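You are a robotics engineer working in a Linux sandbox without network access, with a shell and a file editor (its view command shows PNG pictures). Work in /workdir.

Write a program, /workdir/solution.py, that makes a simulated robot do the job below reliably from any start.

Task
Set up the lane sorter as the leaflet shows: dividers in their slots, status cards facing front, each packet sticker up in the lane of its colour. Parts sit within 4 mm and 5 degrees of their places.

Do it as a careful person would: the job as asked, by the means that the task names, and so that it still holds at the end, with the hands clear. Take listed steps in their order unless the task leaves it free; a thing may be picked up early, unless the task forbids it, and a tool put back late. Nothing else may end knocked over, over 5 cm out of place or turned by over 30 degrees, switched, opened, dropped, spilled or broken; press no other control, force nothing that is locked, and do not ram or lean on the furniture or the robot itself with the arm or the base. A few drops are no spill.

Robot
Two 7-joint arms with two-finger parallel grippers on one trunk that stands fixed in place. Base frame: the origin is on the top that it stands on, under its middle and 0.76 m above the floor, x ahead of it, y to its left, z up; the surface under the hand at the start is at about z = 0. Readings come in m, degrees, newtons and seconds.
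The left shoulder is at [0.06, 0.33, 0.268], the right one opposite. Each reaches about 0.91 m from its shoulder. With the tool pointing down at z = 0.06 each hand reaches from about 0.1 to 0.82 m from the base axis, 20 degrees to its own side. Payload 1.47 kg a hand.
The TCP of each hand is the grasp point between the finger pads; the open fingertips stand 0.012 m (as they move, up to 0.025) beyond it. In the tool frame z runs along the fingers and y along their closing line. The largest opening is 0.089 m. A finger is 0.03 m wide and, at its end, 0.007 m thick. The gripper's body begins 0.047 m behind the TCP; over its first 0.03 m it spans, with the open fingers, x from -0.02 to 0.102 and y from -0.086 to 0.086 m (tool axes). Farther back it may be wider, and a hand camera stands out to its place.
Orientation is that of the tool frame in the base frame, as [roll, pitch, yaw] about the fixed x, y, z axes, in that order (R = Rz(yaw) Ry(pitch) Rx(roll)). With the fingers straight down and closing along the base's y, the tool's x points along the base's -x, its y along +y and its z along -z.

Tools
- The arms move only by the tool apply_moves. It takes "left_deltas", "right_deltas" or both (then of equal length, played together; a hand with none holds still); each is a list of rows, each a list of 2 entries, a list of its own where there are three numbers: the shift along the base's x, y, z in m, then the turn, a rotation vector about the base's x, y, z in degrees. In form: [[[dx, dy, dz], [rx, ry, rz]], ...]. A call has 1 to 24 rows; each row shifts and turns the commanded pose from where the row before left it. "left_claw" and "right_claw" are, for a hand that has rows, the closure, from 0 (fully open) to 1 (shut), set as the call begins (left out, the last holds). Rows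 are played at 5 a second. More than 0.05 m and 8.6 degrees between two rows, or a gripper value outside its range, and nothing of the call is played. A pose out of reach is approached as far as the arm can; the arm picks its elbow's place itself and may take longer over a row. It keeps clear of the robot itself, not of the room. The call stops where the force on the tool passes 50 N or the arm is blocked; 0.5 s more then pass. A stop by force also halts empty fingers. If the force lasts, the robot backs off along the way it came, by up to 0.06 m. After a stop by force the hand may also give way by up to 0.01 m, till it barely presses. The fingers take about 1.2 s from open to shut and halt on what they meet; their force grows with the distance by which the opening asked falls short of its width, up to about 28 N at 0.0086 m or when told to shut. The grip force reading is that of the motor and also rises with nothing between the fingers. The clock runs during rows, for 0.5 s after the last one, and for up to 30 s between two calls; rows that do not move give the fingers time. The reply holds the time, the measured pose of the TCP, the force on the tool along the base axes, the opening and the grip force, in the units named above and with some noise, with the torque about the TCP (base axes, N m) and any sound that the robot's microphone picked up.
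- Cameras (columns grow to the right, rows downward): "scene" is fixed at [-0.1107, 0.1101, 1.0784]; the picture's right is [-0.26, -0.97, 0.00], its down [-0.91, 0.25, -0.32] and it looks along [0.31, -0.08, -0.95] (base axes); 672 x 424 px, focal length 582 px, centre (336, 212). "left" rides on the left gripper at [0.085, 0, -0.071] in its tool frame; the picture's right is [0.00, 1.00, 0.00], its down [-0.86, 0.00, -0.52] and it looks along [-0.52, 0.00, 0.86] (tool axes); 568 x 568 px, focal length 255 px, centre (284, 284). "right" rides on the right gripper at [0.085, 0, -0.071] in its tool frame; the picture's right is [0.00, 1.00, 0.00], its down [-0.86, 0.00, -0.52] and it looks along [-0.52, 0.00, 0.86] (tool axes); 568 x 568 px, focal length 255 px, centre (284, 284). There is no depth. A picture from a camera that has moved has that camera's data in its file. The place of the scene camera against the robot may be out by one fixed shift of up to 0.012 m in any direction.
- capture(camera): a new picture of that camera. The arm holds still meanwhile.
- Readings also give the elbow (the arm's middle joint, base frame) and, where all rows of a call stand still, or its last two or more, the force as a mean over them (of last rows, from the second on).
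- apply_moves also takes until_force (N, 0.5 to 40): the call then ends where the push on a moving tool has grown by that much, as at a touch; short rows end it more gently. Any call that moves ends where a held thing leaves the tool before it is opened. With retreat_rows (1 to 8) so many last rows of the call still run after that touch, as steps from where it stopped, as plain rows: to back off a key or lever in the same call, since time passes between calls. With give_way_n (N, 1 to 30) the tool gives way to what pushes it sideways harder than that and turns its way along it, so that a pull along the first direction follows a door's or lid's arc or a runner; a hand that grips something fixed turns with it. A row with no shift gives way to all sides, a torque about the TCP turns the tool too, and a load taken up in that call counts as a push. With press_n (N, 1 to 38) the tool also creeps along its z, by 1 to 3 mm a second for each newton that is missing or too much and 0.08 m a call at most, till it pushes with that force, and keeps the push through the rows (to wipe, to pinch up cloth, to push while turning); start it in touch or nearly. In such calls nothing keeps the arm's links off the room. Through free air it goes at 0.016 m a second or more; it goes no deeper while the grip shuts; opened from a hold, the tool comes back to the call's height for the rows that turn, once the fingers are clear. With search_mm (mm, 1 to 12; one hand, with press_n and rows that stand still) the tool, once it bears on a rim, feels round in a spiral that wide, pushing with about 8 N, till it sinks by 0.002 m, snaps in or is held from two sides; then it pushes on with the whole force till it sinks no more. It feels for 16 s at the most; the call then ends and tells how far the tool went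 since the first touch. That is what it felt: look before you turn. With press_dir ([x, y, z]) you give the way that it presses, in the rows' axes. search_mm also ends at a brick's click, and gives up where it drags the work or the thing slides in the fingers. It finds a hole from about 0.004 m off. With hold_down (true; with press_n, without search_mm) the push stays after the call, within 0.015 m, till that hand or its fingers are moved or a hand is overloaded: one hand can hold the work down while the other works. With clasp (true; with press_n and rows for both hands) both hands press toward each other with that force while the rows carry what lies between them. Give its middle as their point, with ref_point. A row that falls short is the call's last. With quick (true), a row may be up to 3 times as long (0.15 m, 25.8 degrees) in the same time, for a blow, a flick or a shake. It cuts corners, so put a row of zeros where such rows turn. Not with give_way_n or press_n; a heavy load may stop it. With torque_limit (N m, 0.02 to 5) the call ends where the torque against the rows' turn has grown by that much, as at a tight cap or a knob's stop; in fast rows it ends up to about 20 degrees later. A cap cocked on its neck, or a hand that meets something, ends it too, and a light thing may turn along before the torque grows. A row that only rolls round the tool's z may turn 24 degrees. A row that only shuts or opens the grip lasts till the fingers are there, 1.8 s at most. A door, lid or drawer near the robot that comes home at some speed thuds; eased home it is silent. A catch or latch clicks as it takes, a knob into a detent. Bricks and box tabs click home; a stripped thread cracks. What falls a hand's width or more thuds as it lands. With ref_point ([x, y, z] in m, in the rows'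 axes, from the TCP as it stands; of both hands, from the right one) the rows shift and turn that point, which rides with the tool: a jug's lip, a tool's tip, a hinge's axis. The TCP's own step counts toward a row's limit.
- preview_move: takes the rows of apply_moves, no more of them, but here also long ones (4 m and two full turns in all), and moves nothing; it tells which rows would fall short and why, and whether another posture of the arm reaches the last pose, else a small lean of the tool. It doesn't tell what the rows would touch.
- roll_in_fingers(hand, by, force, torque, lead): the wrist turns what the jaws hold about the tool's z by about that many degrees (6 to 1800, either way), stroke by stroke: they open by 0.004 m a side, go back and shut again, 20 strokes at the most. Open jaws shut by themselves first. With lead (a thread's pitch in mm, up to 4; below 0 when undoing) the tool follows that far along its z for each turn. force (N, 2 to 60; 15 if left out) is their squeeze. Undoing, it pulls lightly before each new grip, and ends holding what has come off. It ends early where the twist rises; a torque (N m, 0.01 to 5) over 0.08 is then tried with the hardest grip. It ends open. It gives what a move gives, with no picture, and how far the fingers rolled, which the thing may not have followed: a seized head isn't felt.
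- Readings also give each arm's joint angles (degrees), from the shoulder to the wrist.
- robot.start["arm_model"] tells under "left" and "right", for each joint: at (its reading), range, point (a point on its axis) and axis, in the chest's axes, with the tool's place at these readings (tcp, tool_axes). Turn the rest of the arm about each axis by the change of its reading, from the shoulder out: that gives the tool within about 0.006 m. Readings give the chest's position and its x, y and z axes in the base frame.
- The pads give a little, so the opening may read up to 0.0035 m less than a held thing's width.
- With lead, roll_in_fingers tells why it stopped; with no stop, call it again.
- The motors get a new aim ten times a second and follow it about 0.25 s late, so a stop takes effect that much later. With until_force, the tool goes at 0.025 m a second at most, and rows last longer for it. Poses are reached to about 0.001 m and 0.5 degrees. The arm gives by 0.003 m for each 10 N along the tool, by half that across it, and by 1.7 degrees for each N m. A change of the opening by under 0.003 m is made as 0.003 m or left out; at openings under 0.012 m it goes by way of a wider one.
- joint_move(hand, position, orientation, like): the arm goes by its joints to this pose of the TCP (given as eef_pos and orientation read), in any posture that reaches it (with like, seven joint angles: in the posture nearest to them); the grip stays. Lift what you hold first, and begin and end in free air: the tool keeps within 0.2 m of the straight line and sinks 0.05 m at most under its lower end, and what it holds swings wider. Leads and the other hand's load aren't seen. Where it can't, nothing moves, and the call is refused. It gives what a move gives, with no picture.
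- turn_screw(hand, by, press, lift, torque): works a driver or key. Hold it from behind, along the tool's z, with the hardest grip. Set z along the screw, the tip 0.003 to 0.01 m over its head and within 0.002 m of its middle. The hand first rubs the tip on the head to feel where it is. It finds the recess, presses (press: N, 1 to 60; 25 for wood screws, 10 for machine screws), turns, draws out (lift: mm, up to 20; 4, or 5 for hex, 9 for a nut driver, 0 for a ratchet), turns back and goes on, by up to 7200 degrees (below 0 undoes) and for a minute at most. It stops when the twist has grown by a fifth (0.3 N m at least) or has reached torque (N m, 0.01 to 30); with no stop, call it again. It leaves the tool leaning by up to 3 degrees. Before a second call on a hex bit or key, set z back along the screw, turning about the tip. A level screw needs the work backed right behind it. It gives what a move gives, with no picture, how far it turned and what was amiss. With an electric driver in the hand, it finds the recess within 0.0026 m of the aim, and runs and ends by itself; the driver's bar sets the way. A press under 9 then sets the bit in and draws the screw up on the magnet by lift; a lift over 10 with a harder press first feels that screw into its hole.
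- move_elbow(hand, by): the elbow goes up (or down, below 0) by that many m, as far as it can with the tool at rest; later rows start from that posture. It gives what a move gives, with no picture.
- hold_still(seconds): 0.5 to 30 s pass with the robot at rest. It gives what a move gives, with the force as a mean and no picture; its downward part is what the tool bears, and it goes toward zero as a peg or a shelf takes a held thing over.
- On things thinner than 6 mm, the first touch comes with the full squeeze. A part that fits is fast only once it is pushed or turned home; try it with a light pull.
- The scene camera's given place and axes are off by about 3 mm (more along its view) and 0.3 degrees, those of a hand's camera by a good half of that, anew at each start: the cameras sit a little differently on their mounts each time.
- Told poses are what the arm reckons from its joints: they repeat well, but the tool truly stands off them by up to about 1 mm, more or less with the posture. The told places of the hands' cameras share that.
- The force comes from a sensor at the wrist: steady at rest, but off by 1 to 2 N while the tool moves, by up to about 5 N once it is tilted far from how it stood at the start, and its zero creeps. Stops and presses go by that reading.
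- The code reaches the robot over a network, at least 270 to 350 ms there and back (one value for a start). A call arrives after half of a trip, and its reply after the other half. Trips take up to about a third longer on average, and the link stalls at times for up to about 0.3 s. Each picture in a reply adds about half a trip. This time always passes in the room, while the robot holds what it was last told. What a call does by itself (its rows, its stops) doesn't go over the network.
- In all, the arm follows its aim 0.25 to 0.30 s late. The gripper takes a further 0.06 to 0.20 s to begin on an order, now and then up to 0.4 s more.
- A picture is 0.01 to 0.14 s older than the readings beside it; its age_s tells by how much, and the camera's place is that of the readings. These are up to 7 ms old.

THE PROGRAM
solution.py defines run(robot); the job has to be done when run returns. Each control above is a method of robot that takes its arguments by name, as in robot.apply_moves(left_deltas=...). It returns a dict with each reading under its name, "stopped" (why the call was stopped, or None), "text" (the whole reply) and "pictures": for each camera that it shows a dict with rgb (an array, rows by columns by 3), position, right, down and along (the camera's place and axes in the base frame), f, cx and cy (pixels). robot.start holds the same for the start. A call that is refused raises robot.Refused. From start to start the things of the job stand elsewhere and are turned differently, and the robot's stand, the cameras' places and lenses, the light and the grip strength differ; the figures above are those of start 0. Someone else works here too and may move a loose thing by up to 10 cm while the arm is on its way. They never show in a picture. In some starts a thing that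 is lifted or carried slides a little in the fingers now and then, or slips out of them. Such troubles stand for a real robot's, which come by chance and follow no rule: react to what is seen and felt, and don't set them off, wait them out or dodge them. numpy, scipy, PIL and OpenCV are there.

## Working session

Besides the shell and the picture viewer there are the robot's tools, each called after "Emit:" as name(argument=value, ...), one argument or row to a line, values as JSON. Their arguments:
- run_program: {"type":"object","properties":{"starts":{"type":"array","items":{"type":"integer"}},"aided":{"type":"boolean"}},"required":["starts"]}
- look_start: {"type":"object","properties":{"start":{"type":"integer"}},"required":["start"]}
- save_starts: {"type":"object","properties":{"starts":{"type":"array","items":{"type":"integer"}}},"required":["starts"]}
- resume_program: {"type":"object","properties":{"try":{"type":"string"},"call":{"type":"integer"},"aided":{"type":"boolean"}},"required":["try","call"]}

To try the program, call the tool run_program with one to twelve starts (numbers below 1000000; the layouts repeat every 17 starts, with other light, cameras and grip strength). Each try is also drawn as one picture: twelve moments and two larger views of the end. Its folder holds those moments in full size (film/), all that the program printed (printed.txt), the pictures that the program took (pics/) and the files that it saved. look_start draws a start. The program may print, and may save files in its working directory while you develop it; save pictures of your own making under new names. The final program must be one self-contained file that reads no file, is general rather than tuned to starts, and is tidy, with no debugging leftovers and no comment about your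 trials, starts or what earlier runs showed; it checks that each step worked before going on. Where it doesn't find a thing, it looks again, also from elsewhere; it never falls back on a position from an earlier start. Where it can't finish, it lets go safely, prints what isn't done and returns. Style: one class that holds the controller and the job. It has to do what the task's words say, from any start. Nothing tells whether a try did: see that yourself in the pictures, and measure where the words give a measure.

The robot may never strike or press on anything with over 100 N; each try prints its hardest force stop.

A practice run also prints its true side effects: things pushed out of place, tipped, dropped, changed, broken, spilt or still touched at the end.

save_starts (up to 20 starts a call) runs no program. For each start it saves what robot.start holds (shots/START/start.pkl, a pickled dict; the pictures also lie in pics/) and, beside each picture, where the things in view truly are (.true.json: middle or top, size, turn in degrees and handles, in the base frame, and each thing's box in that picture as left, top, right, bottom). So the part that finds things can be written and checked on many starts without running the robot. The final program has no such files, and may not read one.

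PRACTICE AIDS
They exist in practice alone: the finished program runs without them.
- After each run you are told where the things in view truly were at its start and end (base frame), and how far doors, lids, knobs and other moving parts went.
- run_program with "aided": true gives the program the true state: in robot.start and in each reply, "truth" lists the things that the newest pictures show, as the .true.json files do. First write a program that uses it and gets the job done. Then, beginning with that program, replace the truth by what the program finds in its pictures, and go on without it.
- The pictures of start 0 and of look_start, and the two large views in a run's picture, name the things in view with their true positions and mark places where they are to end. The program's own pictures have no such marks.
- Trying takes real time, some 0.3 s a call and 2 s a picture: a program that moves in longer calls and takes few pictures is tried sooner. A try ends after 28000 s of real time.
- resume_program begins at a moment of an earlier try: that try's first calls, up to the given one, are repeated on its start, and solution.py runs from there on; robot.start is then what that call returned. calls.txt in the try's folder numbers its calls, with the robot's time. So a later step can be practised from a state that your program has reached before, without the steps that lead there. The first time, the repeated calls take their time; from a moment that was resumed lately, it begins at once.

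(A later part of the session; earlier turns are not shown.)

```bash
cd /workdir/dev && sed -n 420,860p core.py
```

```text
            if self.search(thing, view, (x, y), 0.24, z):
                return True
        return False

    def find(self, hand, part):
        """Look for a part that is still to be installed; say whether it stands ready to pick."""
        middle = self.base.local[:2, 3]
        if part.last_place is None and part.local is not None:
            part.last_place = self.where(part)[:2, 3]
        if part.kind == 'packet':
            centres = [centre for centre in (part.last_place, middle + (0.08, -0.33), middle)
                       if centre is not None]
            if not self.seek(hand, part, centres, TRAY_FLOOR * MM):
                return False
            self.attach(part, self.base)
            if (np.abs(part.local[:2, 3]) < (0.09, 0.2)).all():
                part.local[Z, 3] = FLOOR * MM
            else:
                self.attach(part, None)
            part.origin = Record(parent=part.parent, local=part.local)
            return True
        self.locate_rack(hand)
        for aside, yaw in ((-0.04, 180), (0.02, 150), (-0.08, 90)):
            x, y = self.rack.local[:2, 3]
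            view = self.look_down(hand, x, y + aside, CARRY_Z, yaw)
            self.track(self.rack, view)
            self.take_stock(view)
            if part.local is not None:
                return True
        # One that slipped from the fingers may have dropped into its seat.
        part.parent, part.local = self.base, part.seat
        if not self.check(hand, part):
            part.local = None
        return part.local is not None

    def take_stock(self, view):
        """Tell the waiting plates their slots; if a divider is missing, the first gets none."""
        waiting = [part for part in self.parts if part.kind != 'packet' and not part.done]
        for part in waiting:
            part.parent, part.local = self.rack, None
        slots = DIVIDER_SLOTS[::-1]
        for part in reversed(waiting):
            if part.kind == 'card':
                scores = [self.likeness(part, view, self.rack.local @ self.pose_mm(*slot))
                          for slot in CARD_SLOTS]
                choices = [CARD_SLOTS[index] for index in np.argsort(scores)[::-1]]
            else:
                choices = slots
            while choices and part.local is None:
                slot = part.local = self.pose_mm(*choices.pop(0))
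                seen = self.track(part, view) and (
                    part.kind != 'card' or self.has_its_colour(part, view))
                aside = (part.local - slot)[:3, 3] @ part.grips[0][:3, Y]
                if not seen or abs(aside) > 0.006 or self.difference(part.local, slot)[1] > 3:
                    part.local = None

    def other_packets(self, part, view, centre):
        """The packets other than this part that are in their lanes or show round a point."""
        return [other for other in self.packets.values() if other is not part and (
            other.done or (other.local is not None and self.track(other, view))
            or self.search(other, view, centre, 0.2, TRAY_FLOOR * MM))]

    def look_at(self, hand, part):
        """A view of a part from above, of a plate from a little aside; it finds the sorter too."""
        for _ in range(3):
            viewpoint = self.level(self.where(part) @ part.grip, CARRY_Z)
            if part.kind != 'packet':
                centre = self.base.local[:2, 3] if part.parent is self.base else (1, 0)
                aside = viewpoint[:2, Y] * 0.06
                viewpoint[:2, 3] += aside * np.copysign(1, aside @ (centre - viewpoint[:2, 3]))
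            self.travel(hand, viewpoint, FULL_OPENING if part.kind == 'packet' else None)
            view = self.look(hand)
            if part.parent is not self.base or self.track(self.base, view):
                return view
            self.locate(hand, self.base, self.base.local[:2, 3])
        raise RuntimeError('the sorter cannot be made out')

    # ---- Gripping --------------------------------------------------------------------------

    def choose_grip(self, hand, part):
        """Choose a grip that suits both taking and seating a part, or leave it to the other arm."""
        cards = [self.edge_points([card]) for card in self.cards.values() if card.done]
        choices = []
        for grip in part.grips:
            ends = self.level(self.where(part) @ grip), self.base.local @ part.seat @ grip
            clear = all(self.headroom(end, 0, card) > 0 for end, card in product(ends, cards))
            if clear and (hand.side, id(grip)) not in self.failed_grips:
                oddness = 1500 * abs(grip[X, 3]) + 4 * abs(self.angles(grip)[1])
                choices.append((oddness + sum(self.strain(hand, end) for end in ends), grip, ends))
        for _, grip, ends in sorted(choices, key=lambda choice: choice[0]):
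            if all(self.plan(hand, end)[1] for end in ends):
                part.grip = grip
                return True
        part.hand = self.other(hand)
        return False

    def finger_margins(self, part, view):
        """How wide of a part to keep the fingers, on its left and on its right."""
        if part.kind != 'packet':
            return 0.01, 0.01
        pose = self.where(part) @ part.grip
        neighbours = [self.base, *self.dividers, *self.other_packets(part, view, pose[:2, 3])]
        x, y, _ = self.carry(np.linalg.inv(pose), self.edge_points(neighbours)).T
        rooms = [(side * y[(np.abs(x) < 0.02) & (side * y > 0)]).min(initial=1) - part.width / 2
                 for side in (1, -1)]
        return np.clip((np.array(rooms) - FINGER_THICKNESS) / 2, 0.0015, 0.012)

    def draw_aside(self, hand, part, side):
        """With a finger resting on a lower neighbour, draw the packet away by its upper edge."""
        self.move(hand, self.level(hand.local, rise=0.0015))
        self.grasp(hand, part, part.width)
        self.move(hand, hand.local @ self.pose(y=side * 0.01), step=0.005, until_force=5)
        self.set_opening(hand, part.width + 0.008)

    def centre_in_lane(self, hand, part):
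        """Drag a packet to the middle of the lane that it lies in, to make room for the fingers."""
        lane = min(LANES, key=lambda y: abs(y * MM - part.local[Y, 3]))
        middle = self.base.local @ self.pose_mm(0, lane, FLOOR, 180 * (part.local[X, X] < 0))
        top = self.where(part) @ self.pose(z=part.height + self.fingertip(0))
        self.drag(hand, part, top, middle @ np.linalg.inv(self.where(part)))

    def drag(self, hand, part, touch, pull):
        """Press the shut fingertips lightly on a part and draw it along."""
        self.reach_down(hand, touch @ self.pose(z=-0.004), 0)
        self.move(hand, pull @ hand.local, step=0.003, press_n=4)
        self.move(hand, self.level(hand.local, CARRY_Z))
        part.parent, part.local = None, pull @ self.where(part)
        part.last_place = part.local[:2, 3]

    def set_opening(self, hand, opening):
        self.move(hand, hand.local, opening=opening)

    def grasp(self, hand, part, span):
        """Close the fingers on a part that is so wide between them; on a packet, gently."""
        before, hand.span = hand.opening, span
        self.set_opening(hand, span - 0.006 if part.kind == 'packet' else max(span - 0.012, 0))
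        if not self.holds(hand):
            self.set_opening(hand, before)
            raise RuntimeError('the grip missed')

    @staticmethod
    def holds(hand):
        return max(hand.span - 0.0045, 0.001) < hand.opening < hand.span + 0.004

    def take_on(self, hand, part):
        """Note that the hand holds the part at its grip, centred and squared by the fingers."""
        self.attach(part, hand)
        hand.load = part
        along, _, up = self.carry(part.local, part.grip[:3, 3])
        along -= CARD_BIAS if part.kind == 'card' else 0
        part.local = self.pose(along, 0, up) @ np.linalg.inv(part.grip)

    def let_go(self, hand, support):
        part, hand.load = hand.load, None
        self.attach(part, support)
        self.set_opening(hand, hand.span + (0.005 if part.kind == 'packet' else 0.018))

    def put_back(self, hand):
        """Set down what the hand still holds where it was taken from."""
        part = hand.load
        if part is None:
            return
        support = part.origin.parent
        pose = part.origin.local if support is None else support.local @ part.origin.local
        goal = pose @ np.linalg.inv(part.local)
        with suppress(RuntimeError):
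            self.come_over(hand, goal, 0.06)
        with suppress(RuntimeError):
            if hand.load:
                self.feel_down(hand, self.level(hand.local, goal[Z, 3] - 0.006), 3)
        if hand.load:
            self.let_go(hand, support)

    # ---- A part that has fallen ------------------------------------------------------------

    def find_fallen(self, hand, part):
        """Look from three sides round where a part was lost, then round what was found."""
        centre, part.parent, part.local = part.last_place, None, None
        elsewhere = () if centre is None else ((0, 0.15), (0, -0.15), (0.12, 0), (-0.12, 0), (0, 0))
        for attempt, aside in enumerate(elsewhere):
            views = [self.look_down(hand, *centre, 0.25, yaw - 15 * attempt, FULL_OPENING)
                     for yaw in (210, 120, 30)]
            self.track(self.base, views[-1], reach=5)
            self.other_packets(part, views[-1], centre)
            middle, score = self.search_fallen(part, views, centre)
            part.local = middle @ np.linalg.inv(part.middle)
            for radii in () if part.kind == 'divider' else (WIDE_RADII, RADII):
                part.doubts = self.orient(part, views, part.turns)
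                score = self.refine(part, views, range(6), radii=radii)
            # A faint match counts only when it shows in the same place twice.
            leeway = 0.06 if score > 0.42 else 0.008 if score > 0.2 else 0
            if np.linalg.norm(middle[:2, 3] - centre) < leeway:
                return
            centre = middle[:2, 3] if score > 0.33 else part.last_place + aside
            part.local = None
        raise RuntimeError('it is not to be found')

    def take_up(self, hand, part):
        """Lift a fallen part; return the hand that in the end holds it from its top."""
        middle = part.local @ part.middle
        if part.lie is None or self.difference(part.lie.middle, middle)[0] > 0.005:
            part.lie = Record(middle=middle, grips=0, pulls=[])
        way = self.best_way(hand, self.ways_up(part))
        if way is None and part.kind == 'card':
            raise RuntimeError('it cannot be taken by its faces')
        if way is None or (part.lie.grips > len(part.lie.pulls) and part.kind != 'card'):
            self.drag_clear(hand, part)
            raise RuntimeError('it needed more room')
        hand = way.hand
        part.lie.grips += 1
        self.reach_down(hand, way.goal, way.opening)
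        self.move(hand, hand.local @ self.pose(z=way.advance))
        self.grasp(hand, part, way.span)
        home, part.lie = part.origin, None
        part.grip, part.origin = way.grip, Record(parent=None, local=part.local)
        self.take_on(hand, part)
        self.move(hand, self.pose(z=0.03) @ hand.local @ self.pose(z=0.03), step=0.01)
        for _ in range(2):
            if part.kind == 'packet' and part.doubts:
                self.show(hand, part)
        while part.local[Z, Z] < 0.5:
            hand = self.hand_over(hand, part)
        if part.kind == 'divider':
            # Either end may go to the front.
            part.local = min(part.local @ part.turns[:2], key=lambda local: self.strain(
                hand, self.base.local @ part.seat @ np.linalg.inv(local)))
        part.grip, part.origin = np.linalg.inv(part.local), home or part.origin
        if part.kind == 'packet' and part.grip[X, X] < 0:
            part.origin = Record(parent=self.base, local=part.seat @ part.turns[1])
            raise RuntimeError('it is held the wrong way round')
        return hand

    def side_grip(self, part, turn, along):
        """A grip over any long side of a part: its pose, its span, and the depth it can spare."""
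        _, span, depth = part.size @ np.abs(turn[:3, :3])
        bite = np.clip(depth - 0.02, 0.008, 0.022)
        grip = part.middle @ turn @ self.pose(along, 0, depth / 2 - bite + self.fingertip(span))
        return grip, span, bite - min(depth, 0.01)

    def ways_up(self, part):
        """Grips on a fallen part that have room round them, each with a cost."""
        obstacles = self.obstacles(part)
        ways = []
        # A card must not be squeezed edge to edge.
        rolls = [0] if part.kind == 'card' else [0, 90, 180, 270]
        for share, yaw, roll in product(np.linspace(-0.32, 0.32, 7), (0, 180), rolls):
            along = share * part.size[X]
            grip, span, spare = self.side_grip(part, self.pose(yaw=yaw, roll=roll), along)
            lean = np.degrees(np.arccos(np.clip((part.local @ grip)[Z, Z], -1, 1)))
            # A grip that is not from the top must leave an end free for the other hand.
            if lean > 55 or (roll and along + HANDS_APART > part.size[X] / 2 - 0.012):
                continue
            cost = 2 * lean + (100 + along / MM if roll else abs(along) / MM)
            if part.kind == 'packet' and (yaw == 0) != (roll % 180 == 0):
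                cost += 300
            for margin in (0.007, 0.005, 0.003):
                opening = span + 2 * margin
                # The fingertips come forward as they close.
                advance = self.fingertip(span) - self.fingertip(opening)
                goal = part.local @ grip @ self.pose(z=-advance)
                room = min(self.headroom(goal, opening, obstacles), 0.003)
                if room > -spare - 0.003:
                    ways.append(Record(cost=cost - 8000 * room - 10000 * margin, goal=goal,
                                       opening=opening, advance=advance, grip=grip, span=span))
        return ways

    def drag_clear(self, hand, part):
        """Drag a fallen part toward more room, and not a way that it has already refused."""
        obstacles, rim = self.obstacles(part), self.carry(part.local, part.points[::3])
        walls = obstacles[obstacles[:, Z] > rim[:, Z].min() + 0.004, :2]
        middle = part.local @ part.middle

        def was_tried(shift):
            return any(heading @ shift > 0.6 * np.linalg.norm(shift) for heading in part.lie.pulls)

        def crowding(shift):
            gaps = [cdist(walls, rim[:, :2] + share * shift).min(1) for share in (0.5, 1)]
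            return np.sum((np.array(gaps) + 0.004) ** -2)

        shifts = [self.pose(yaw=yaw)[:2, X] * length
                  for yaw, length in product(range(0, 360, 20), (0.015, 0.04))]
        pull = self.pose(*min(shifts, key=lambda shift: (was_tried(shift), crowding(shift))))
        part.lie.pulls.append(pull[:2, 3] / np.linalg.norm(pull[:2, 3]))
        ways = []
        rise = 1 / np.abs(2 * middle[Z, :3] / part.size).max()
        for share, yaw in product(np.linspace(-0.32, 0.32, 5), range(0, 360, 30)):
            spot = self.carry(middle, part.size * (share, 0, 0))
            goal = self.pose(*spot, yaw) @ self.pose(z=rise + self.fingertip(0))
            room = min(self.headroom(end, 0, obstacles) for end in (goal, pull @ goal))
            if room > -0.001:
                ways.append(Record(cost=150 * abs(share) - 3000 * min(room, 0.01), goal=goal))
        way = self.best_way(hand, ways)
        if way is None:
            raise RuntimeError('there is no room to get at it')
        self.drag(way.hand, part, way.goal, pull)

    def best_way(self, hand, ways):
        """The cheapest of these ways to a part that this hand, or else the other, can go."""
        for each in (hand, self.other(hand)) if ways else ():
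            self.use(each)
            for way in sorted(ways, key=lambda way: way.cost + self.strain(each, way.goal))[:12]:
                if all(self.plan(each, way.goal @ self.pose(z=back))[1] for back in (0, APPROACH)):
                    way.hand = each
                    return way
        return None

    def obstacles(self, part):
        """Points on the other things' edges, and on the ground round a part."""
        steps = np.arange(-0.2, 0.2, 0.004)
        ground = np.array(list(product(*(part.local[:2, 3, None] + steps), [0.0])))
        for thing in (self.rack, self.base):
            *half, top = thing.corners[:8].max(0)
            spots = self.carry(np.linalg.inv(thing.local), ground)[:, :2]
            ground[(np.abs(spots) < half).all(1), Z] = top
        others = [thing for thing in self.known_things() if thing is not part]
        return np.r_[ground, self.edge_points(others)]

    def headroom(self, pose, opening, obstacles):
        """How far a hand at this pose could go on along its fingers without meeting anything."""
        x, y, z = self.carry(np.linalg.inv(pose), obstacles).T
        outward = (np.abs(y) - opening / 2) / MM
        fingers = np.interp(outward, (8, 17, 26, 42, 43), (0, 36, 36, 61, 999)) * MM
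        underside = np.where(np.abs(x) < 0.017, fingers - self.fingertip(opening), 1)
        body = (-0.11 < x) & (x < 0.021) & (np.abs(y) < 0.06)
        return (np.where(body, np.minimum(underside, 0.047), underside) - z).min()

    def hold_out(self, hand):
        """Hold out a part at a slant, with its top toward the other hand."""
        self.use(hand)
        yaw = 0 if hand.sign * hand.load.local[Y, Z] < -0.5 else 180
        self.travel(hand, self.pose(*HANDOVER_PLACE, roll=-45 * hand.sign) @ self.pose(yaw=yaw))

    def show(self, hand, packet):
        """Let the other hand's camera see whether the sticker is where it is thought to be."""
        self.hold_out(hand)
        other = self.other(hand)
        slant = self.pose(*HANDOVER_PLACE, roll=45 * hand.sign)
        self.travel(other, slant @ self.pose(0, 0.11 * other.sign, 0.11), FULL_OPENING)
        view = self.look(other)
        held = packet.local
        self.track(packet, view, (X, Y, Z), reach=5)
        seen = packet.local
        packet.doubts = self.orient(packet, [view], packet.doubts)
        packet.local = held @ np.linalg.inv(seen) @ packet.local

    def hand_over(self, giver, part):
        """Pass a part to the other hand, which takes it a quarter turn nearer to its top."""
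        taker = self.other(giver)
        self.hold_out(giver)
        # The hands meet back to back and at a right angle.
        middle = part.local @ part.middle
        turn = self.pose(yaw=180, roll=90 * np.sign(giver.local[Z, Y]))
        turn[:3, :3] = middle[:3, :3].T @ turn[:3, :3]
        part.grip, span, _ = self.side_grip(part, turn, min(middle[X, 3] - HANDS_APART, 0))
        opening = FULL_OPENING if span > 0.01 else 0.028
        if part.kind == 'packet':
            self.travel(taker, self.where(part) @ part.grip @ self.pose(z=APPROACH), opening)
            self.track(part, self.look(taker), (X, Y, Z), reach=15)
        if self.reach_down(taker, self.where(part) @ part.grip, opening):
            self.move(taker, taker.local @ self.pose(z=APPROACH))
            raise RuntimeError('the other hand met something')
        self.grasp(taker, part, span)
        self.let_go(giver, None)
        self.take_on(taker, part)
        self.move(giver, giver.local @ self.pose(z=0.1))
        self.use(taker)
        return taker

    # ---- Poses -----------------------------------------------------------------------------

    @staticmethod
    def pose(x=0.0, y=0.0, z=0.0, yaw=0.0, pitch=0.0, roll=0.0):
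        matrix = np.eye(4)
        matrix[:3, :3] = Rotation.from_euler('ZYX', (yaw, pitch, roll), degrees=True).as_matrix()
        matrix[:3, 3] = x, y, z
        return matrix

    def pose_mm(self, x=0.0, y=0.0, z=0.0, *angles):
        return self.pose(x * MM, y * MM, z * MM, *angles)

    @staticmethod
    def angles(pose):
        """Yaw, pitch and roll of a pose."""
        return Rotation.from_matrix(pose[:3, :3]).as_euler('ZYX', degrees=True)

    @staticmethod
    def carry(pose, points):
        return points @ pose[:3, :3].T + pose[:3, 3]

    @staticmethod
    def difference(first, second):
        """Distance (m) and turn (degrees) between two poses."""
        turn = Rotation.from_matrix(first[:3, :3].T @ second[:3, :3]).magnitude()
        return np.linalg.norm(first[:3, 3] - second[:3, 3]), np.degrees(turn)

    def where(self, thing):
        """Pose in the robot's frame; a thing rides with its parent: rack, sorter or hand."""
        return thing.local if thing.parent is None else self.where(thing.parent) @ thing.local

    def known_things(self):
        things = (self.base, self.rack, self.leaflet, *self.parts)
        return [thing for thing in things if thing.local is not None]

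    def edge_points(self, things):
        return np.concatenate([self.carry(self.where(thing), thing.points) for thing in things])

    def attach(self, thing, parent):
        """Let a part ride with another parent from now on, and remember where that was."""
        pose = self.where(thing)
        thing.parent, thing.last_place = parent, pose[:2, 3]
        thing.local = pose if parent is None else np.linalg.inv(self.where(parent)) @ pose

    # ---- Models ----------------------------------------------------------------------------

    @staticmethod
    def block(xs, ys, zs):
        return np.array(list(product(sorted(xs), sorted(ys), sorted(zs))), float)

    @staticmethod
    def fence(xs, ys, z, margin):
        """Pairs of points, just inside and just outside a rectangle's sides."""
        steps = (np.arange(8) + 1) / 9
        pairs = []
        for step, side in product(steps, (0, 1)):
            inward = margin * np.array((1, -1)) * (1 - 2 * side)
            pairs.append([(xs[side] + d, np.interp(step, (0, 1), ys), z) for d in inward])
            pairs.append([(np.interp(step, (0, 1), xs), ys[side] + d, z) for d in inward])
        return np.array(pairs)

    @staticmethod
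    def model(name, blocks, probes, agreement=0.5, corner_radius=0, thin=False, **details):
        """A thing made of blocks (corners, look or six looks), with probes to find it by.

        A probe is a colour map's name, a weight, and pairs of points of which the first
        is higher in that map than the second. Agreement is the share of its edges that
        must show in a picture for it to count as seen. Of a thin thing, only the outline is used.
        """
        planes, looks, points, directions = [], [], [], []
        for corners, look in blocks:
            faces = corners[np.array(BLOCK_FACES)] * MM
            normals = np.cross(faces[:, 2] - faces[:, 0], faces[:, 3] - faces[:, 1])
```

```bash
cd /workdir/dev && sed -n 860,1260p core.py
```

```text
            normals = np.cross(faces[:, 2] - faces[:, 0], faces[:, 3] - faces[:, 1])
            normals /= np.linalg.norm(normals, axis=1, keepdims=True)
            planes.append(np.c_[normals, -(normals * faces.mean(1)).sum(1)])
            looks.append([LOOK_NAMES.index(each) for each in np.broadcast_to(look, 6)])
            for start, end in corners[np.array(BLOCK_EDGES)]:
                length = np.linalg.norm(end - start)
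                straight = length - 2 * corner_radius
                count = int(straight / 4)
                for step in range(count):
                    direction = (end - start) / length
                    distance = corner_radius + straight * (step + 0.5) / count
                    points.append((start + direction * distance) * MM)
                    directions.append(direction)
        return Record(
            name=name, parent=None, local=None, planes=np.array(planes), looks=np.array(looks),
            corners=np.concatenate([corners for corners, _ in blocks]) * MM,
            points=np.array(points), directions=np.array(directions), agreement=agreement,
            thin=thin,
            probes=[(key, weight, np.array(pairs, float) * MM) for key, weight, pairs in probes],
            **details)

    def model_base(self):
        blocks = [(self.block((-88, 90), (-198, 198), (0, FLOOR)), 'grey'),
                  (self.block((-88, -80), (-198, 198), (FLOOR, 28)), 'grey'),
                  (self.block((80, 90), (-198, 198), (FLOOR, 75.5)), 'grey')]
        for side in (-1, 1):
            wall = self.block((-80, 80), (190 * side, 198 * side), (FLOOR, 70))
            wall[[1, 3], Z] = 40
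            blocks.append((wall, 'grey'))
        for y in DIVIDER_SEATS:
            blocks.append((self.block((-80, -71), (y - 5.6, y + 5.6), (FLOOR, 40)), 'black'))
            blocks.append((self.block((71, 80), (y - 5.6, y + 5.6), (FLOOR, 56)), 'black'))
        for y in LANES:
            blocks.append((self.block((86.5, 90), (y - 43.5, y + 43.5), (75.5, 105)), 'black'))
            blocks.append((self.block((80, 86.5), (y - 36, y + 36), (75.5, 80)), 'black'))
            for side in (-1, 1):
                post = self.block((80, 86.5), (y + 36 * side, y + 43.5 * side), (75.5, 104))
                blocks.append((post, 'black'))
        walls = self.fence((-88, 86), (-198, 198), 0, 12)
        walls[..., Z] = np.interp(walls[..., X], (-76, -60, 74), (28, 44, 74))
        holders = [((55, y + d, 50), (86, y + d, 92)) for y in LANES for d in (-25, 25)]
        ribs = [((x, y + d, z), (x, y, z))
                for y in DIVIDER_SEATS for d in (-25, 25) for x, z in ((-75, 36), (75, 48))]
        probes = [('light', 0.65, walls), ('light', 0.2, holders), ('light', 0.15, ribs)]
        return self.model('sorter base', blocks, probes, kind='base')

    def model_rack(self):
        blocks = [(self.block((-100, 100), (-115, 115), (8.8, 9)), 'kraft')]
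        for (x, y, z), side in product(CARD_SLOTS, (-1, 1)):
            clip = self.block((x + 1.5 * side, x + 5.5 * side), (y - 31, y + 31), (z, z + 18))
            blocks.append((clip, 'kraft'))
        cards = [((x, y + d, z + 45), (x, d - y, z + 45))
                 for x, y, z in CARD_SLOTS for d in (-20, 20)]
        probes = [('kraft', 0.7, self.fence((-100, 100), (-115, 115), 9, 10)),
                  ('vivid', 0.3, cards)]
        return self.model('rack', blocks, probes, agreement=0.3)

    def model_leaflet(self):
        """The sheet leans back from its lower edge, which is at the origin."""
        lean = self.pose(z=8, pitch=-LEAFLET_LEAN)
        sheet = self.carry(lean, self.block((0, 297), (-210, 210), (-1, 0)))
        border = self.carry(lean, self.fence((0, 297), (-210, 210), 0, 14))
        stickers = self.carry(lean, np.array([(*spot, 0) for spot in LEAFLET_STICKERS])) * MM
        return self.model('leaflet', [(sheet, 'paper')], [('light', 1, border)], agreement=0.15,
                          stickers=stickers)

    def model_divider(self, number):
        plate = self.block((-79, 79), (-1.5, 1.5), (0, 65))
        looks = ('rim', 'rim', 'clear', 'clear', 'rim', 'rim')
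        return self.model(f'divider {number}', [(plate, looks)], [], corner_radius=6,
                          kind='divider', hand=self.left, size=np.array([158, 3, 65]) * MM,
                          grips=[self.pose_mm(0, 0, 66, yaw) for yaw in (0, 180)],
                          tilt=ROLL)

    def model_card(self, colour):
        """The print is on the face toward -x."""
        plate = self.block((-1, 1), (-39, 39), (0, 60))
        border = self.fence((-39, 39), (15, 60), 0, 8)[..., (Z, X, Y)]
        lettering = [[(-1, y, z) for y in range(-30, 31)] for z in range(31, 47, 2)]
        return self.model(f'{colour} card', [(plate, colour)], [(colour, 1, border)], thin=True,
                          kind='card', hand=self.left, size=np.array([78, 2, 60]) * MM,
                          colour=colour, mark=np.array(lettering) * MM,
                          grips=[self.pose_mm(0, 0, 63, yaw, pitch)
                                 for yaw in (90, 270) for pitch in (0, 15, -15)],
                          tilt=PITCH)

    def model_packet(self, colour):
        """The sticker is at the end toward -x, the white label at the other."""
        length, width, height = PACKETS[colour]
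        sticker = -0.243 * length + np.array((-23, 23)), (-21, 21)
        label = 0.228 * length + np.array((-28, 28)), (-18, 18)
        # The card is rounded and dented, so its outline lies a little inside the full size.
        x, y = length / 2 - 0.8, width / 2 - 0.8
        box = self.block((-x, x), (-y, y), (0, height))
        blocks = [(box, 'kraft'), (self.block(*sticker, (height, height + 0.1)), colour),
                  (self.block(*label, (height, height + 0.1)), 'paper')]
        probes = [(colour, 0.6, self.fence(*sticker, height, 6)),
                  ('light', 0.4, self.fence(*label, height, 5))]
        patch = [[(-0.243 * length + x, y, height + 0.1) for x in np.linspace(-18, 18, 61)]
                 for y in range(-14, 15, 4)]
        depth = max(12, height - 22)
        grip_z = (height - depth) * MM + self.fingertip(width * MM)
        return self.model(f'{colour} packet', blocks, probes, agreement=0.42,
                          kind='packet', hand=self.right, size=np.array(PACKETS[colour]) * MM,
                          colour=colour, mark=np.array(patch) * MM,
                          grips=[self.pose(ahead, 0, grip_z) for ahead in (0, 0.02, 0.042)],
                          tilt=Z)

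    @staticmethod
    def fingertip(opening):
        """How far the fingertips stand beyond the TCP at this opening."""
        return np.sqrt(0.055 ** 2 - (opening / 2 - 0.009) ** 2) - 0.0299

    # ---- Pictures --------------------------------------------------------------------------

    def look(self, hand):
        """A new view of the hand's camera, with a mask of what the gripper leaves free."""
        self.take_readings(self.robot.hold_still(seconds=0.5))
        picture = self.robot.capture(camera=hand.side)['pictures'][hand.side]
        told = np.eye(4)
        axes = np.array([picture['right'], picture['down'], picture['along']], float).T
        told[:3, :3] = Rotation.from_matrix(axes).as_matrix()
        told[:3, 3] = picture['position']
        image = cv2.GaussianBlur(picture['rgb'].astype(np.float32), (0, 0), 0.7)
        view = Record(hand=hand, told=told, image=image, focal=picture['f'], maps=None,
                      centre=np.array([picture['cx'], picture['cy']]) - 0.5)
        half, tip = hand.opening / 2, -self.fingertip(hand.opening)
        knuckle = tip + 0.061
        pieces = [self.block((-0.021, 0.02), (-0.04, 0.04), (0.047, 0.07))]
        for side in (-1, 1):
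            finger = self.block((-0.016, 0.016), (0, 1), (tip, tip + 0.036))
            finger[:, Y] = side * (half + np.tile((0, 0, 0.008, 0.017), 2))
            link = self.block((-0.016, 0.016), (0, 1), (tip + 0.036, knuckle + 0.012))
            link[:, Y] = side * np.tile((half, 0.008, half + 0.026, half + 0.034), 2)
            pieces += [finger, link]
        blocked = np.zeros(image.shape[:2], np.uint8)
        for piece in pieces:
            pixels = self.project(view, self.carry(hand.local, piece))
            cv2.fillConvexPoly(blocked, cv2.convexHull(pixels.round().astype(np.int32)), 1)
        blocked[int(view.centre[1] + 0.70 * view.focal):] = 1
        blocked[0] = blocked[:, 0] = blocked[:, -1] = 1
        view.free = cv2.dilate(blocked, np.ones((13, 13), np.uint8)) == 0
        return view

    def camera(self, view):
        """The camera's pose: the told one, corrected by how it sits on its mount."""
        return view.told @ self.pose_mm(*view.hand.mount)

    def project(self, view, points):
        camera = self.camera(view)
        seen = (points - camera[:3, 3]) @ camera[:3, :3]
        return seen[..., :2] / np.maximum(seen[..., 2:], 1e-4) * view.focal + view.centre

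    @staticmethod
    def lookup(array, pixels, *layer):
        """Nearest values; pixels outside the picture take those of its border."""
        rows = np.clip(pixels[..., 1] + 0.5, 0, array.shape[0] - 1).astype(int)
        columns = np.clip(pixels[..., 0] + 0.5, 0, array.shape[1] - 1).astype(int)
        return array[(rows, columns, *layer)]

    @staticmethod
    def chroma(rgb):
        return (rgb - rgb.mean(-1, keepdims=True)) / (rgb.sum(-1, keepdims=True) + 20)

    def colour_maps(self, view):
        """How much each pixel looks like each colour, like kraft, and light (0 to about 1)."""
        if view.maps is None:
            image = cv2.GaussianBlur(view.image, (0, 0), 1.0)
            chroma = self.chroma(image)
            view.maps = {}
            for name in (*COLOURS, 'kraft'):
                wanted = self.chroma(np.array(LOOKS[name], np.float32))
                size = np.linalg.norm(wanted)
                along = chroma @ wanted / size
                across = np.sqrt(np.maximum((chroma ** 2).sum(-1) - along ** 2, 0))
                view.maps[name] = np.clip((along - 1.5 * across) / size, 0, 1)
            view.maps['vivid'] = np.max([view.maps[name] for name in COLOURS], axis=0)
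            view.maps['light'] = 0.5 * np.log(image.min(-1) + 15)
            for values in view.maps.values():
                values[~view.free] = np.nan
        return view.maps

    def strange_lines(self, view, part):
        """For eight directions, how clearly a rim like the part's shows that no known thing has."""
        if part.kind == 'divider':
            shade = view.image[..., 2] / float(np.percentile(view.image, 90))
        else:
            looks = [part.colour] + ['kraft'] * (part.kind == 'packet')
            patches = np.nan_to_num(np.max([self.colour_maps(view)[look] for look in looks], 0))
            shade = 2 * np.hypot(*np.gradient(np.minimum(patches, 0.6)))
        xx, xy, yy = (cv2.Sobel(shade, -1, 2 - order, order, scale=0.25) for order in range(3))
        known = np.zeros((8, *shade.shape), np.uint8)
        for thing in self.known_things():
            outline = self.outline(view, thing)
            columns, rows = self.edge_pixels(outline, self.where(thing)).round().astype(int).T
            known[self.direction(outline.normals) - 4, rows, columns] = 1
        lines = []
        for way in range(8):
            cos, sin = float(np.cos(way * np.pi / 8)), float(np.sin(way * np.pi / 8))
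            reach = np.array([round(4 * cos), round(4 * sin)])
            stroke = cv2.line(np.zeros((9, 9), np.float32), 4 - reach, 4 + reach, 1)
            across = xx * sin ** 2 - 2 * xy * sin * cos + yy * cos ** 2
            ridge = cv2.filter2D(-across - np.abs(xx + yy - across), -1, stroke / stroke.sum())
            line = np.maximum(ridge, 0) / (np.abs(ridge) + 0.006)
            explained = cv2.dilate(known[[way - 1, way, way - 7]].max(0), np.ones((5, 5)))
            lines.append(np.where(view.free, np.minimum(line, 1 - 0.75 * explained), 0.15))
        return np.array(lines, np.float32)

    @staticmethod
    def direction(steps):
        """In which of eight directions these steps in a picture run."""
        return np.round(np.arctan2(steps[..., 1], steps[..., 0]) * 8 / np.pi).astype(int) % 8

    def cast(self, view, pixels):
        """Depth, look and normal of the known surface that shows at each of these pixels."""
        camera = self.camera(view)
        rays = np.c_[(pixels - view.centre) / view.focal, np.ones(len(pixels))] @ camera[:3, :3].T
        depth = np.full(len(pixels), np.inf)
        look = np.full(len(pixels), LOOK_NAMES.index('table'))
        normal = np.zeros((len(pixels), 3))
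        for thing in self.known_things():
            inverse = np.linalg.inv(self.where(thing))
            height = thing.planes @ (inverse @ camera[:, 3])
            slope = (thing.planes[..., :3] @ (inverse[:3, :3] @ rays.T)) + 1e-12
            reach = -height[..., None] / slope
            entries = np.where(slope < 0, reach, -np.inf)
            entry, leave = entries.max(1), np.where(slope > 0, reach, np.inf).min(1)
            entry[(entry > leave) | (entry < 0)] = np.inf
            hit = np.flatnonzero(entry.min(0) < depth)
            block = entry[:, hit].argmin(0)
            face = entries[block, :, hit].argmax(1)
            depth[hit] = entry[block, hit]
            look[hit] = thing.looks[block, face]
            normal[hit] = thing.planes[block, face, :3] @ inverse[:3, :3]
        return depth, look, normal

    def unhidden(self, view, points):
        """Indices of the points that neither the gripper nor a known thing hides."""
        pixels = self.project(view, points)
        free = np.flatnonzero(self.lookup(view.free, pixels))
        camera = self.camera(view)
        depth = (points[free] - camera[:3, 3]) @ camera[:3, 2]
        return free[self.cast(view, pixels[free])[0] > depth - 0.0005]

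    def outline(self, view, thing):
        """The thing's edge points in sight, each with the change of colour to expect across it."""
        pose = self.where(thing)
        seen = self.unhidden(view, self.carry(pose, thing.points))
        points = thing.points[seen]
        pixels = self.project(view, self.carry(pose, points))
        along = self.project(view, self.carry(pose, points + MM * thing.directions[seen])) - pixels
        length = np.linalg.norm(along, axis=1)
        normals = along[:, ::-1] * (-1, 1) / (length[:, None] + 1e-9)
        ahead, behind = (self.cast(view, pixels + side * normals) for side in (0.8, -0.8))
        level = (ahead[2] * behind[2]).sum(1) > 0.99
        level &= np.isclose(ahead[0], behind[0], atol=0.004)
        first, second = PALETTE[ahead[1]], PALETTE[behind[1]]
        plain = (ahead[1] == behind[1]) & (level | (first.max(1) < 75) | thing.thin)
        hue = self.chroma(first) - self.chroma(second)
        tinted = np.linalg.norm(hue, axis=1) > 0.1
        hue[level] = (first - second)[level]
        hue /= np.linalg.norm(hue, axis=1, keepdims=True) + 1e-9
        shade = np.log(first.sum(1) / second.sum(1))
        weights = np.where(tinted[:, None], hue, np.where(shade < 0, -1, 1)[:, None] / 3)
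        signed = tinted | (np.abs(shade) > 0.9)
        # What borders on black may lie in its shadow.
        sure = signed & (tinted | (np.minimum(first.max(1), second.max(1)) > 40))
        keep = (length > 0.25) & ~plain
        return Record(view=view, points=points[keep], normals=normals[keep],
                      weights=weights[keep], signed=signed[keep], sure=sure[keep],
                      axis=np.abs(thing.directions[seen][keep]).argmax(1))

    def edge_pixels(self, outline, pose):
        return self.project(outline.view, self.carry(pose, outline.points))

    def edge_strength(self, outline, pose, radius):
        """Contrast of the expected kind at half-pixel steps across each edge point."""
        offsets = np.arange(-radius - 1, radius + 1.1, 0.5)
        line = (self.edge_pixels(outline, pose)[:, None]
                + offsets[:, None] * outline.normals[:, None])
        along = (outline.normals[:, ::-1] * (1, -1))[:, None]
        colours = sum(cv2.remap(outline.view.image, (line + step * along).astype(np.float32), None,
                                cv2.INTER_LINEAR) for step in (-1.5, 0, 1.5)) / 3
        profile = (colours * outline.weights[:, None]).sum(-1)
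        level = colours.mean((1, 2))[:, None] + 25
        change = (profile[:, 4:] - profile[:, :-4]) / level
        return np.where(outline.signed[:, None], np.maximum(change, 0), np.abs(change))

    def nearest_edges(self, outline, pose, radius):
        """Offset (pixels) and strength of the picture's edge that goes with each edge point."""
        strength = self.edge_strength(outline, pose, radius + 0.5)
        before, middle, after = strength[:, :-2], strength[:, 1:-1], strength[:, 2:]
        offsets = np.arange(-radius, radius + 0.1, 0.5)
        peaks = middle * ((middle >= before) & (middle > after))
        best = (np.arange(len(peaks)), (peaks * np.exp(-(offsets / radius) ** 2)).argmax(1))
        bend = np.minimum(before[best] - 2 * middle[best] + after[best], -1e-6)
        fraction = np.clip((before[best] - after[best]) / (2 * bend), -1, 1)
        return offsets[best[1]] + 0.5 * fraction, peaks[best]

    # ---- Finding and measuring -------------------------------------------------------------

    def shift(self, thing, free, steps):
        """A small move in the thing's frame; a step is a mm, or the turn that moves its end so."""
        size = np.abs(thing.corners).max() / MM
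        values = np.zeros(6)
        values[list(free)] = steps
        return self.pose_mm(*values[:3], *np.degrees(values[3:] / size))

    def align(self, thing, view, free, reach):
        """Move the thing, by up to reach mm in three ways, to where its edges agree best."""
        outline, pose = self.outline(view, thing), self.where(thing)
        if len(outline.points) < 12:
            return
        free = free[:3]
        pixels = self.edge_pixels(outline, pose)
        rates = np.array([
            ((self.edge_pixels(outline, pose @ self.shift(thing, free, unit)) - pixels)
             * outline.normals).sum(1) for unit in np.eye(len(free))])
        trials = np.array(list(product(np.linspace(-reach, reach, 17), repeat=len(free))))
        radius = int(min(reach * np.abs(rates).sum(0).max(), 30)) + 1
        strength = self.edge_strength(outline, pose, radius)
        votes = np.pad(strength / (strength + 0.15), ((0, 0), (1, 1)))
        columns = np.clip(2 * (trials @ rates + radius) + 1.5, 0, votes.shape[1] - 1).astype(int)
        scores = votes[np.arange(len(votes)), columns].mean(1)
        scores *= 1 - 0.03 * ((trials / reach) ** 2).sum(1)
        thing.local = thing.local @ self.shift(thing, free, trials[scores.argmax()])

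    def refine(self, thing, views, free, hand=None, radii=RADII):
        """Fit the thing's pose, and a hand's camera mount if given, to the views' edges.

        Returns the share of the clear-cut edge points that found an edge, in the worst view.
        """
        outlines = [self.outline(view, thing) for view in views]
        outlines = [outline for outline in outlines if outline.sure.sum() >= 12]
        if len(outlines) < min(len(views), 2):
            return 0.0
        start = thing.local
        # The camera's turn about its line of sight cannot be told from the thing's own heading.
        values = np.r_[np.zeros(len(free)), np.delete(hand.mount, YAW) if hand else []]
        stiffness = np.r_[np.full(len(free), 0.15), (0.3, 0.3, 0.3, 3, 3) if hand else []]

        def set_values(trial):
            thing.local = start @ self.shift(thing, free, trial[:len(free)])
            if hand:
                hand.mount = np.insert(trial[len(free):], YAW, 0)

        def across(outline):
            return (self.edge_pixels(outline, self.where(thing)) * outline.normals).sum(1)

        def misfit(trial, goals, weights):
            set_values(trial)
            errors = np.concatenate([across(outline) for outline in outlines]) - goals
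            return np.r_[errors * weights, trial * stiffness]

        for radius in radii:
            found = [self.nearest_edges(each, self.where(thing), radius) for each in outlines]
            offsets, strengths = np.concatenate(found, axis=1)
            goals = np.concatenate([across(outline) for outline in outlines]) + offsets
            values = least_squares(misfit, values, loss='cauchy', f_scale=0.25 * radius,
                                   args=(goals, np.minimum(strengths / 0.15, 1)), max_nfev=12).x
            set_values(values)
        return min(self.agreement(outline, self.where(thing)) for outline in outlines)

    def agreement(self, outline, pose):
        """Share of the clear-cut edge points that lie on an edge, each direction counting alike."""
        offsets, strengths = self.nearest_edges(outline, pose, 2)
        met = (np.abs(offsets) < 1.5) & (strengths > 0.05)
        counted = outline.sure | (outline.signed & met)
        overall = met[counted].mean()
        groups = [met[counted & (outline.axis == axis)] for axis in (X, Y, Z)]
        return min((group.sum() + 12 * overall) / (len(group) + 12) for group in groups)

    def fit(self, thing, view, free=(X, Y, YAW), reach=10):
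        if reach > 12:
            self.align(thing, view, free, reach)
        self.align(thing, view, free, min(reach, 10))
        return self.refine(thing, [view], free)

    def fit_mount(self, hand, views):
        """Fit a camera's mount and the sorter's pose together; say whether all views agree."""
        before = self.base.local
        for depth in (0, 6, -6):
            hand.mount = np.array([0, 0, depth, 0, 0, 0], float)
            places = []
            for view in views:
                self.base.local = before
                self.fit(self.base, view, reach=12)
                places.append(self.base.local[:2, 3])
            self.base.local = self.pose(*np.mean(places, 0), 0, self.angles(self.base.local)[0])
            self.refine(self.base, views, (X, Y, YAW), hand, WIDE_RADII)
            if self.refine(self.base, views, (X, Y, YAW), hand) > 0.75:
                return True
        self.base.local, hand.mount = before, np.zeros(6)
        return False

    def probe(self, thing, view, places, z):
        """How well the picture's colours suit the thing at each (x, y, yaw) at height z."""
        maps = self.colour_maps(view)
        turn = np.radians(places[:, 2:])
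        cos, sin = np.cos(turn), np.sin(turn)
        scores = 1
```

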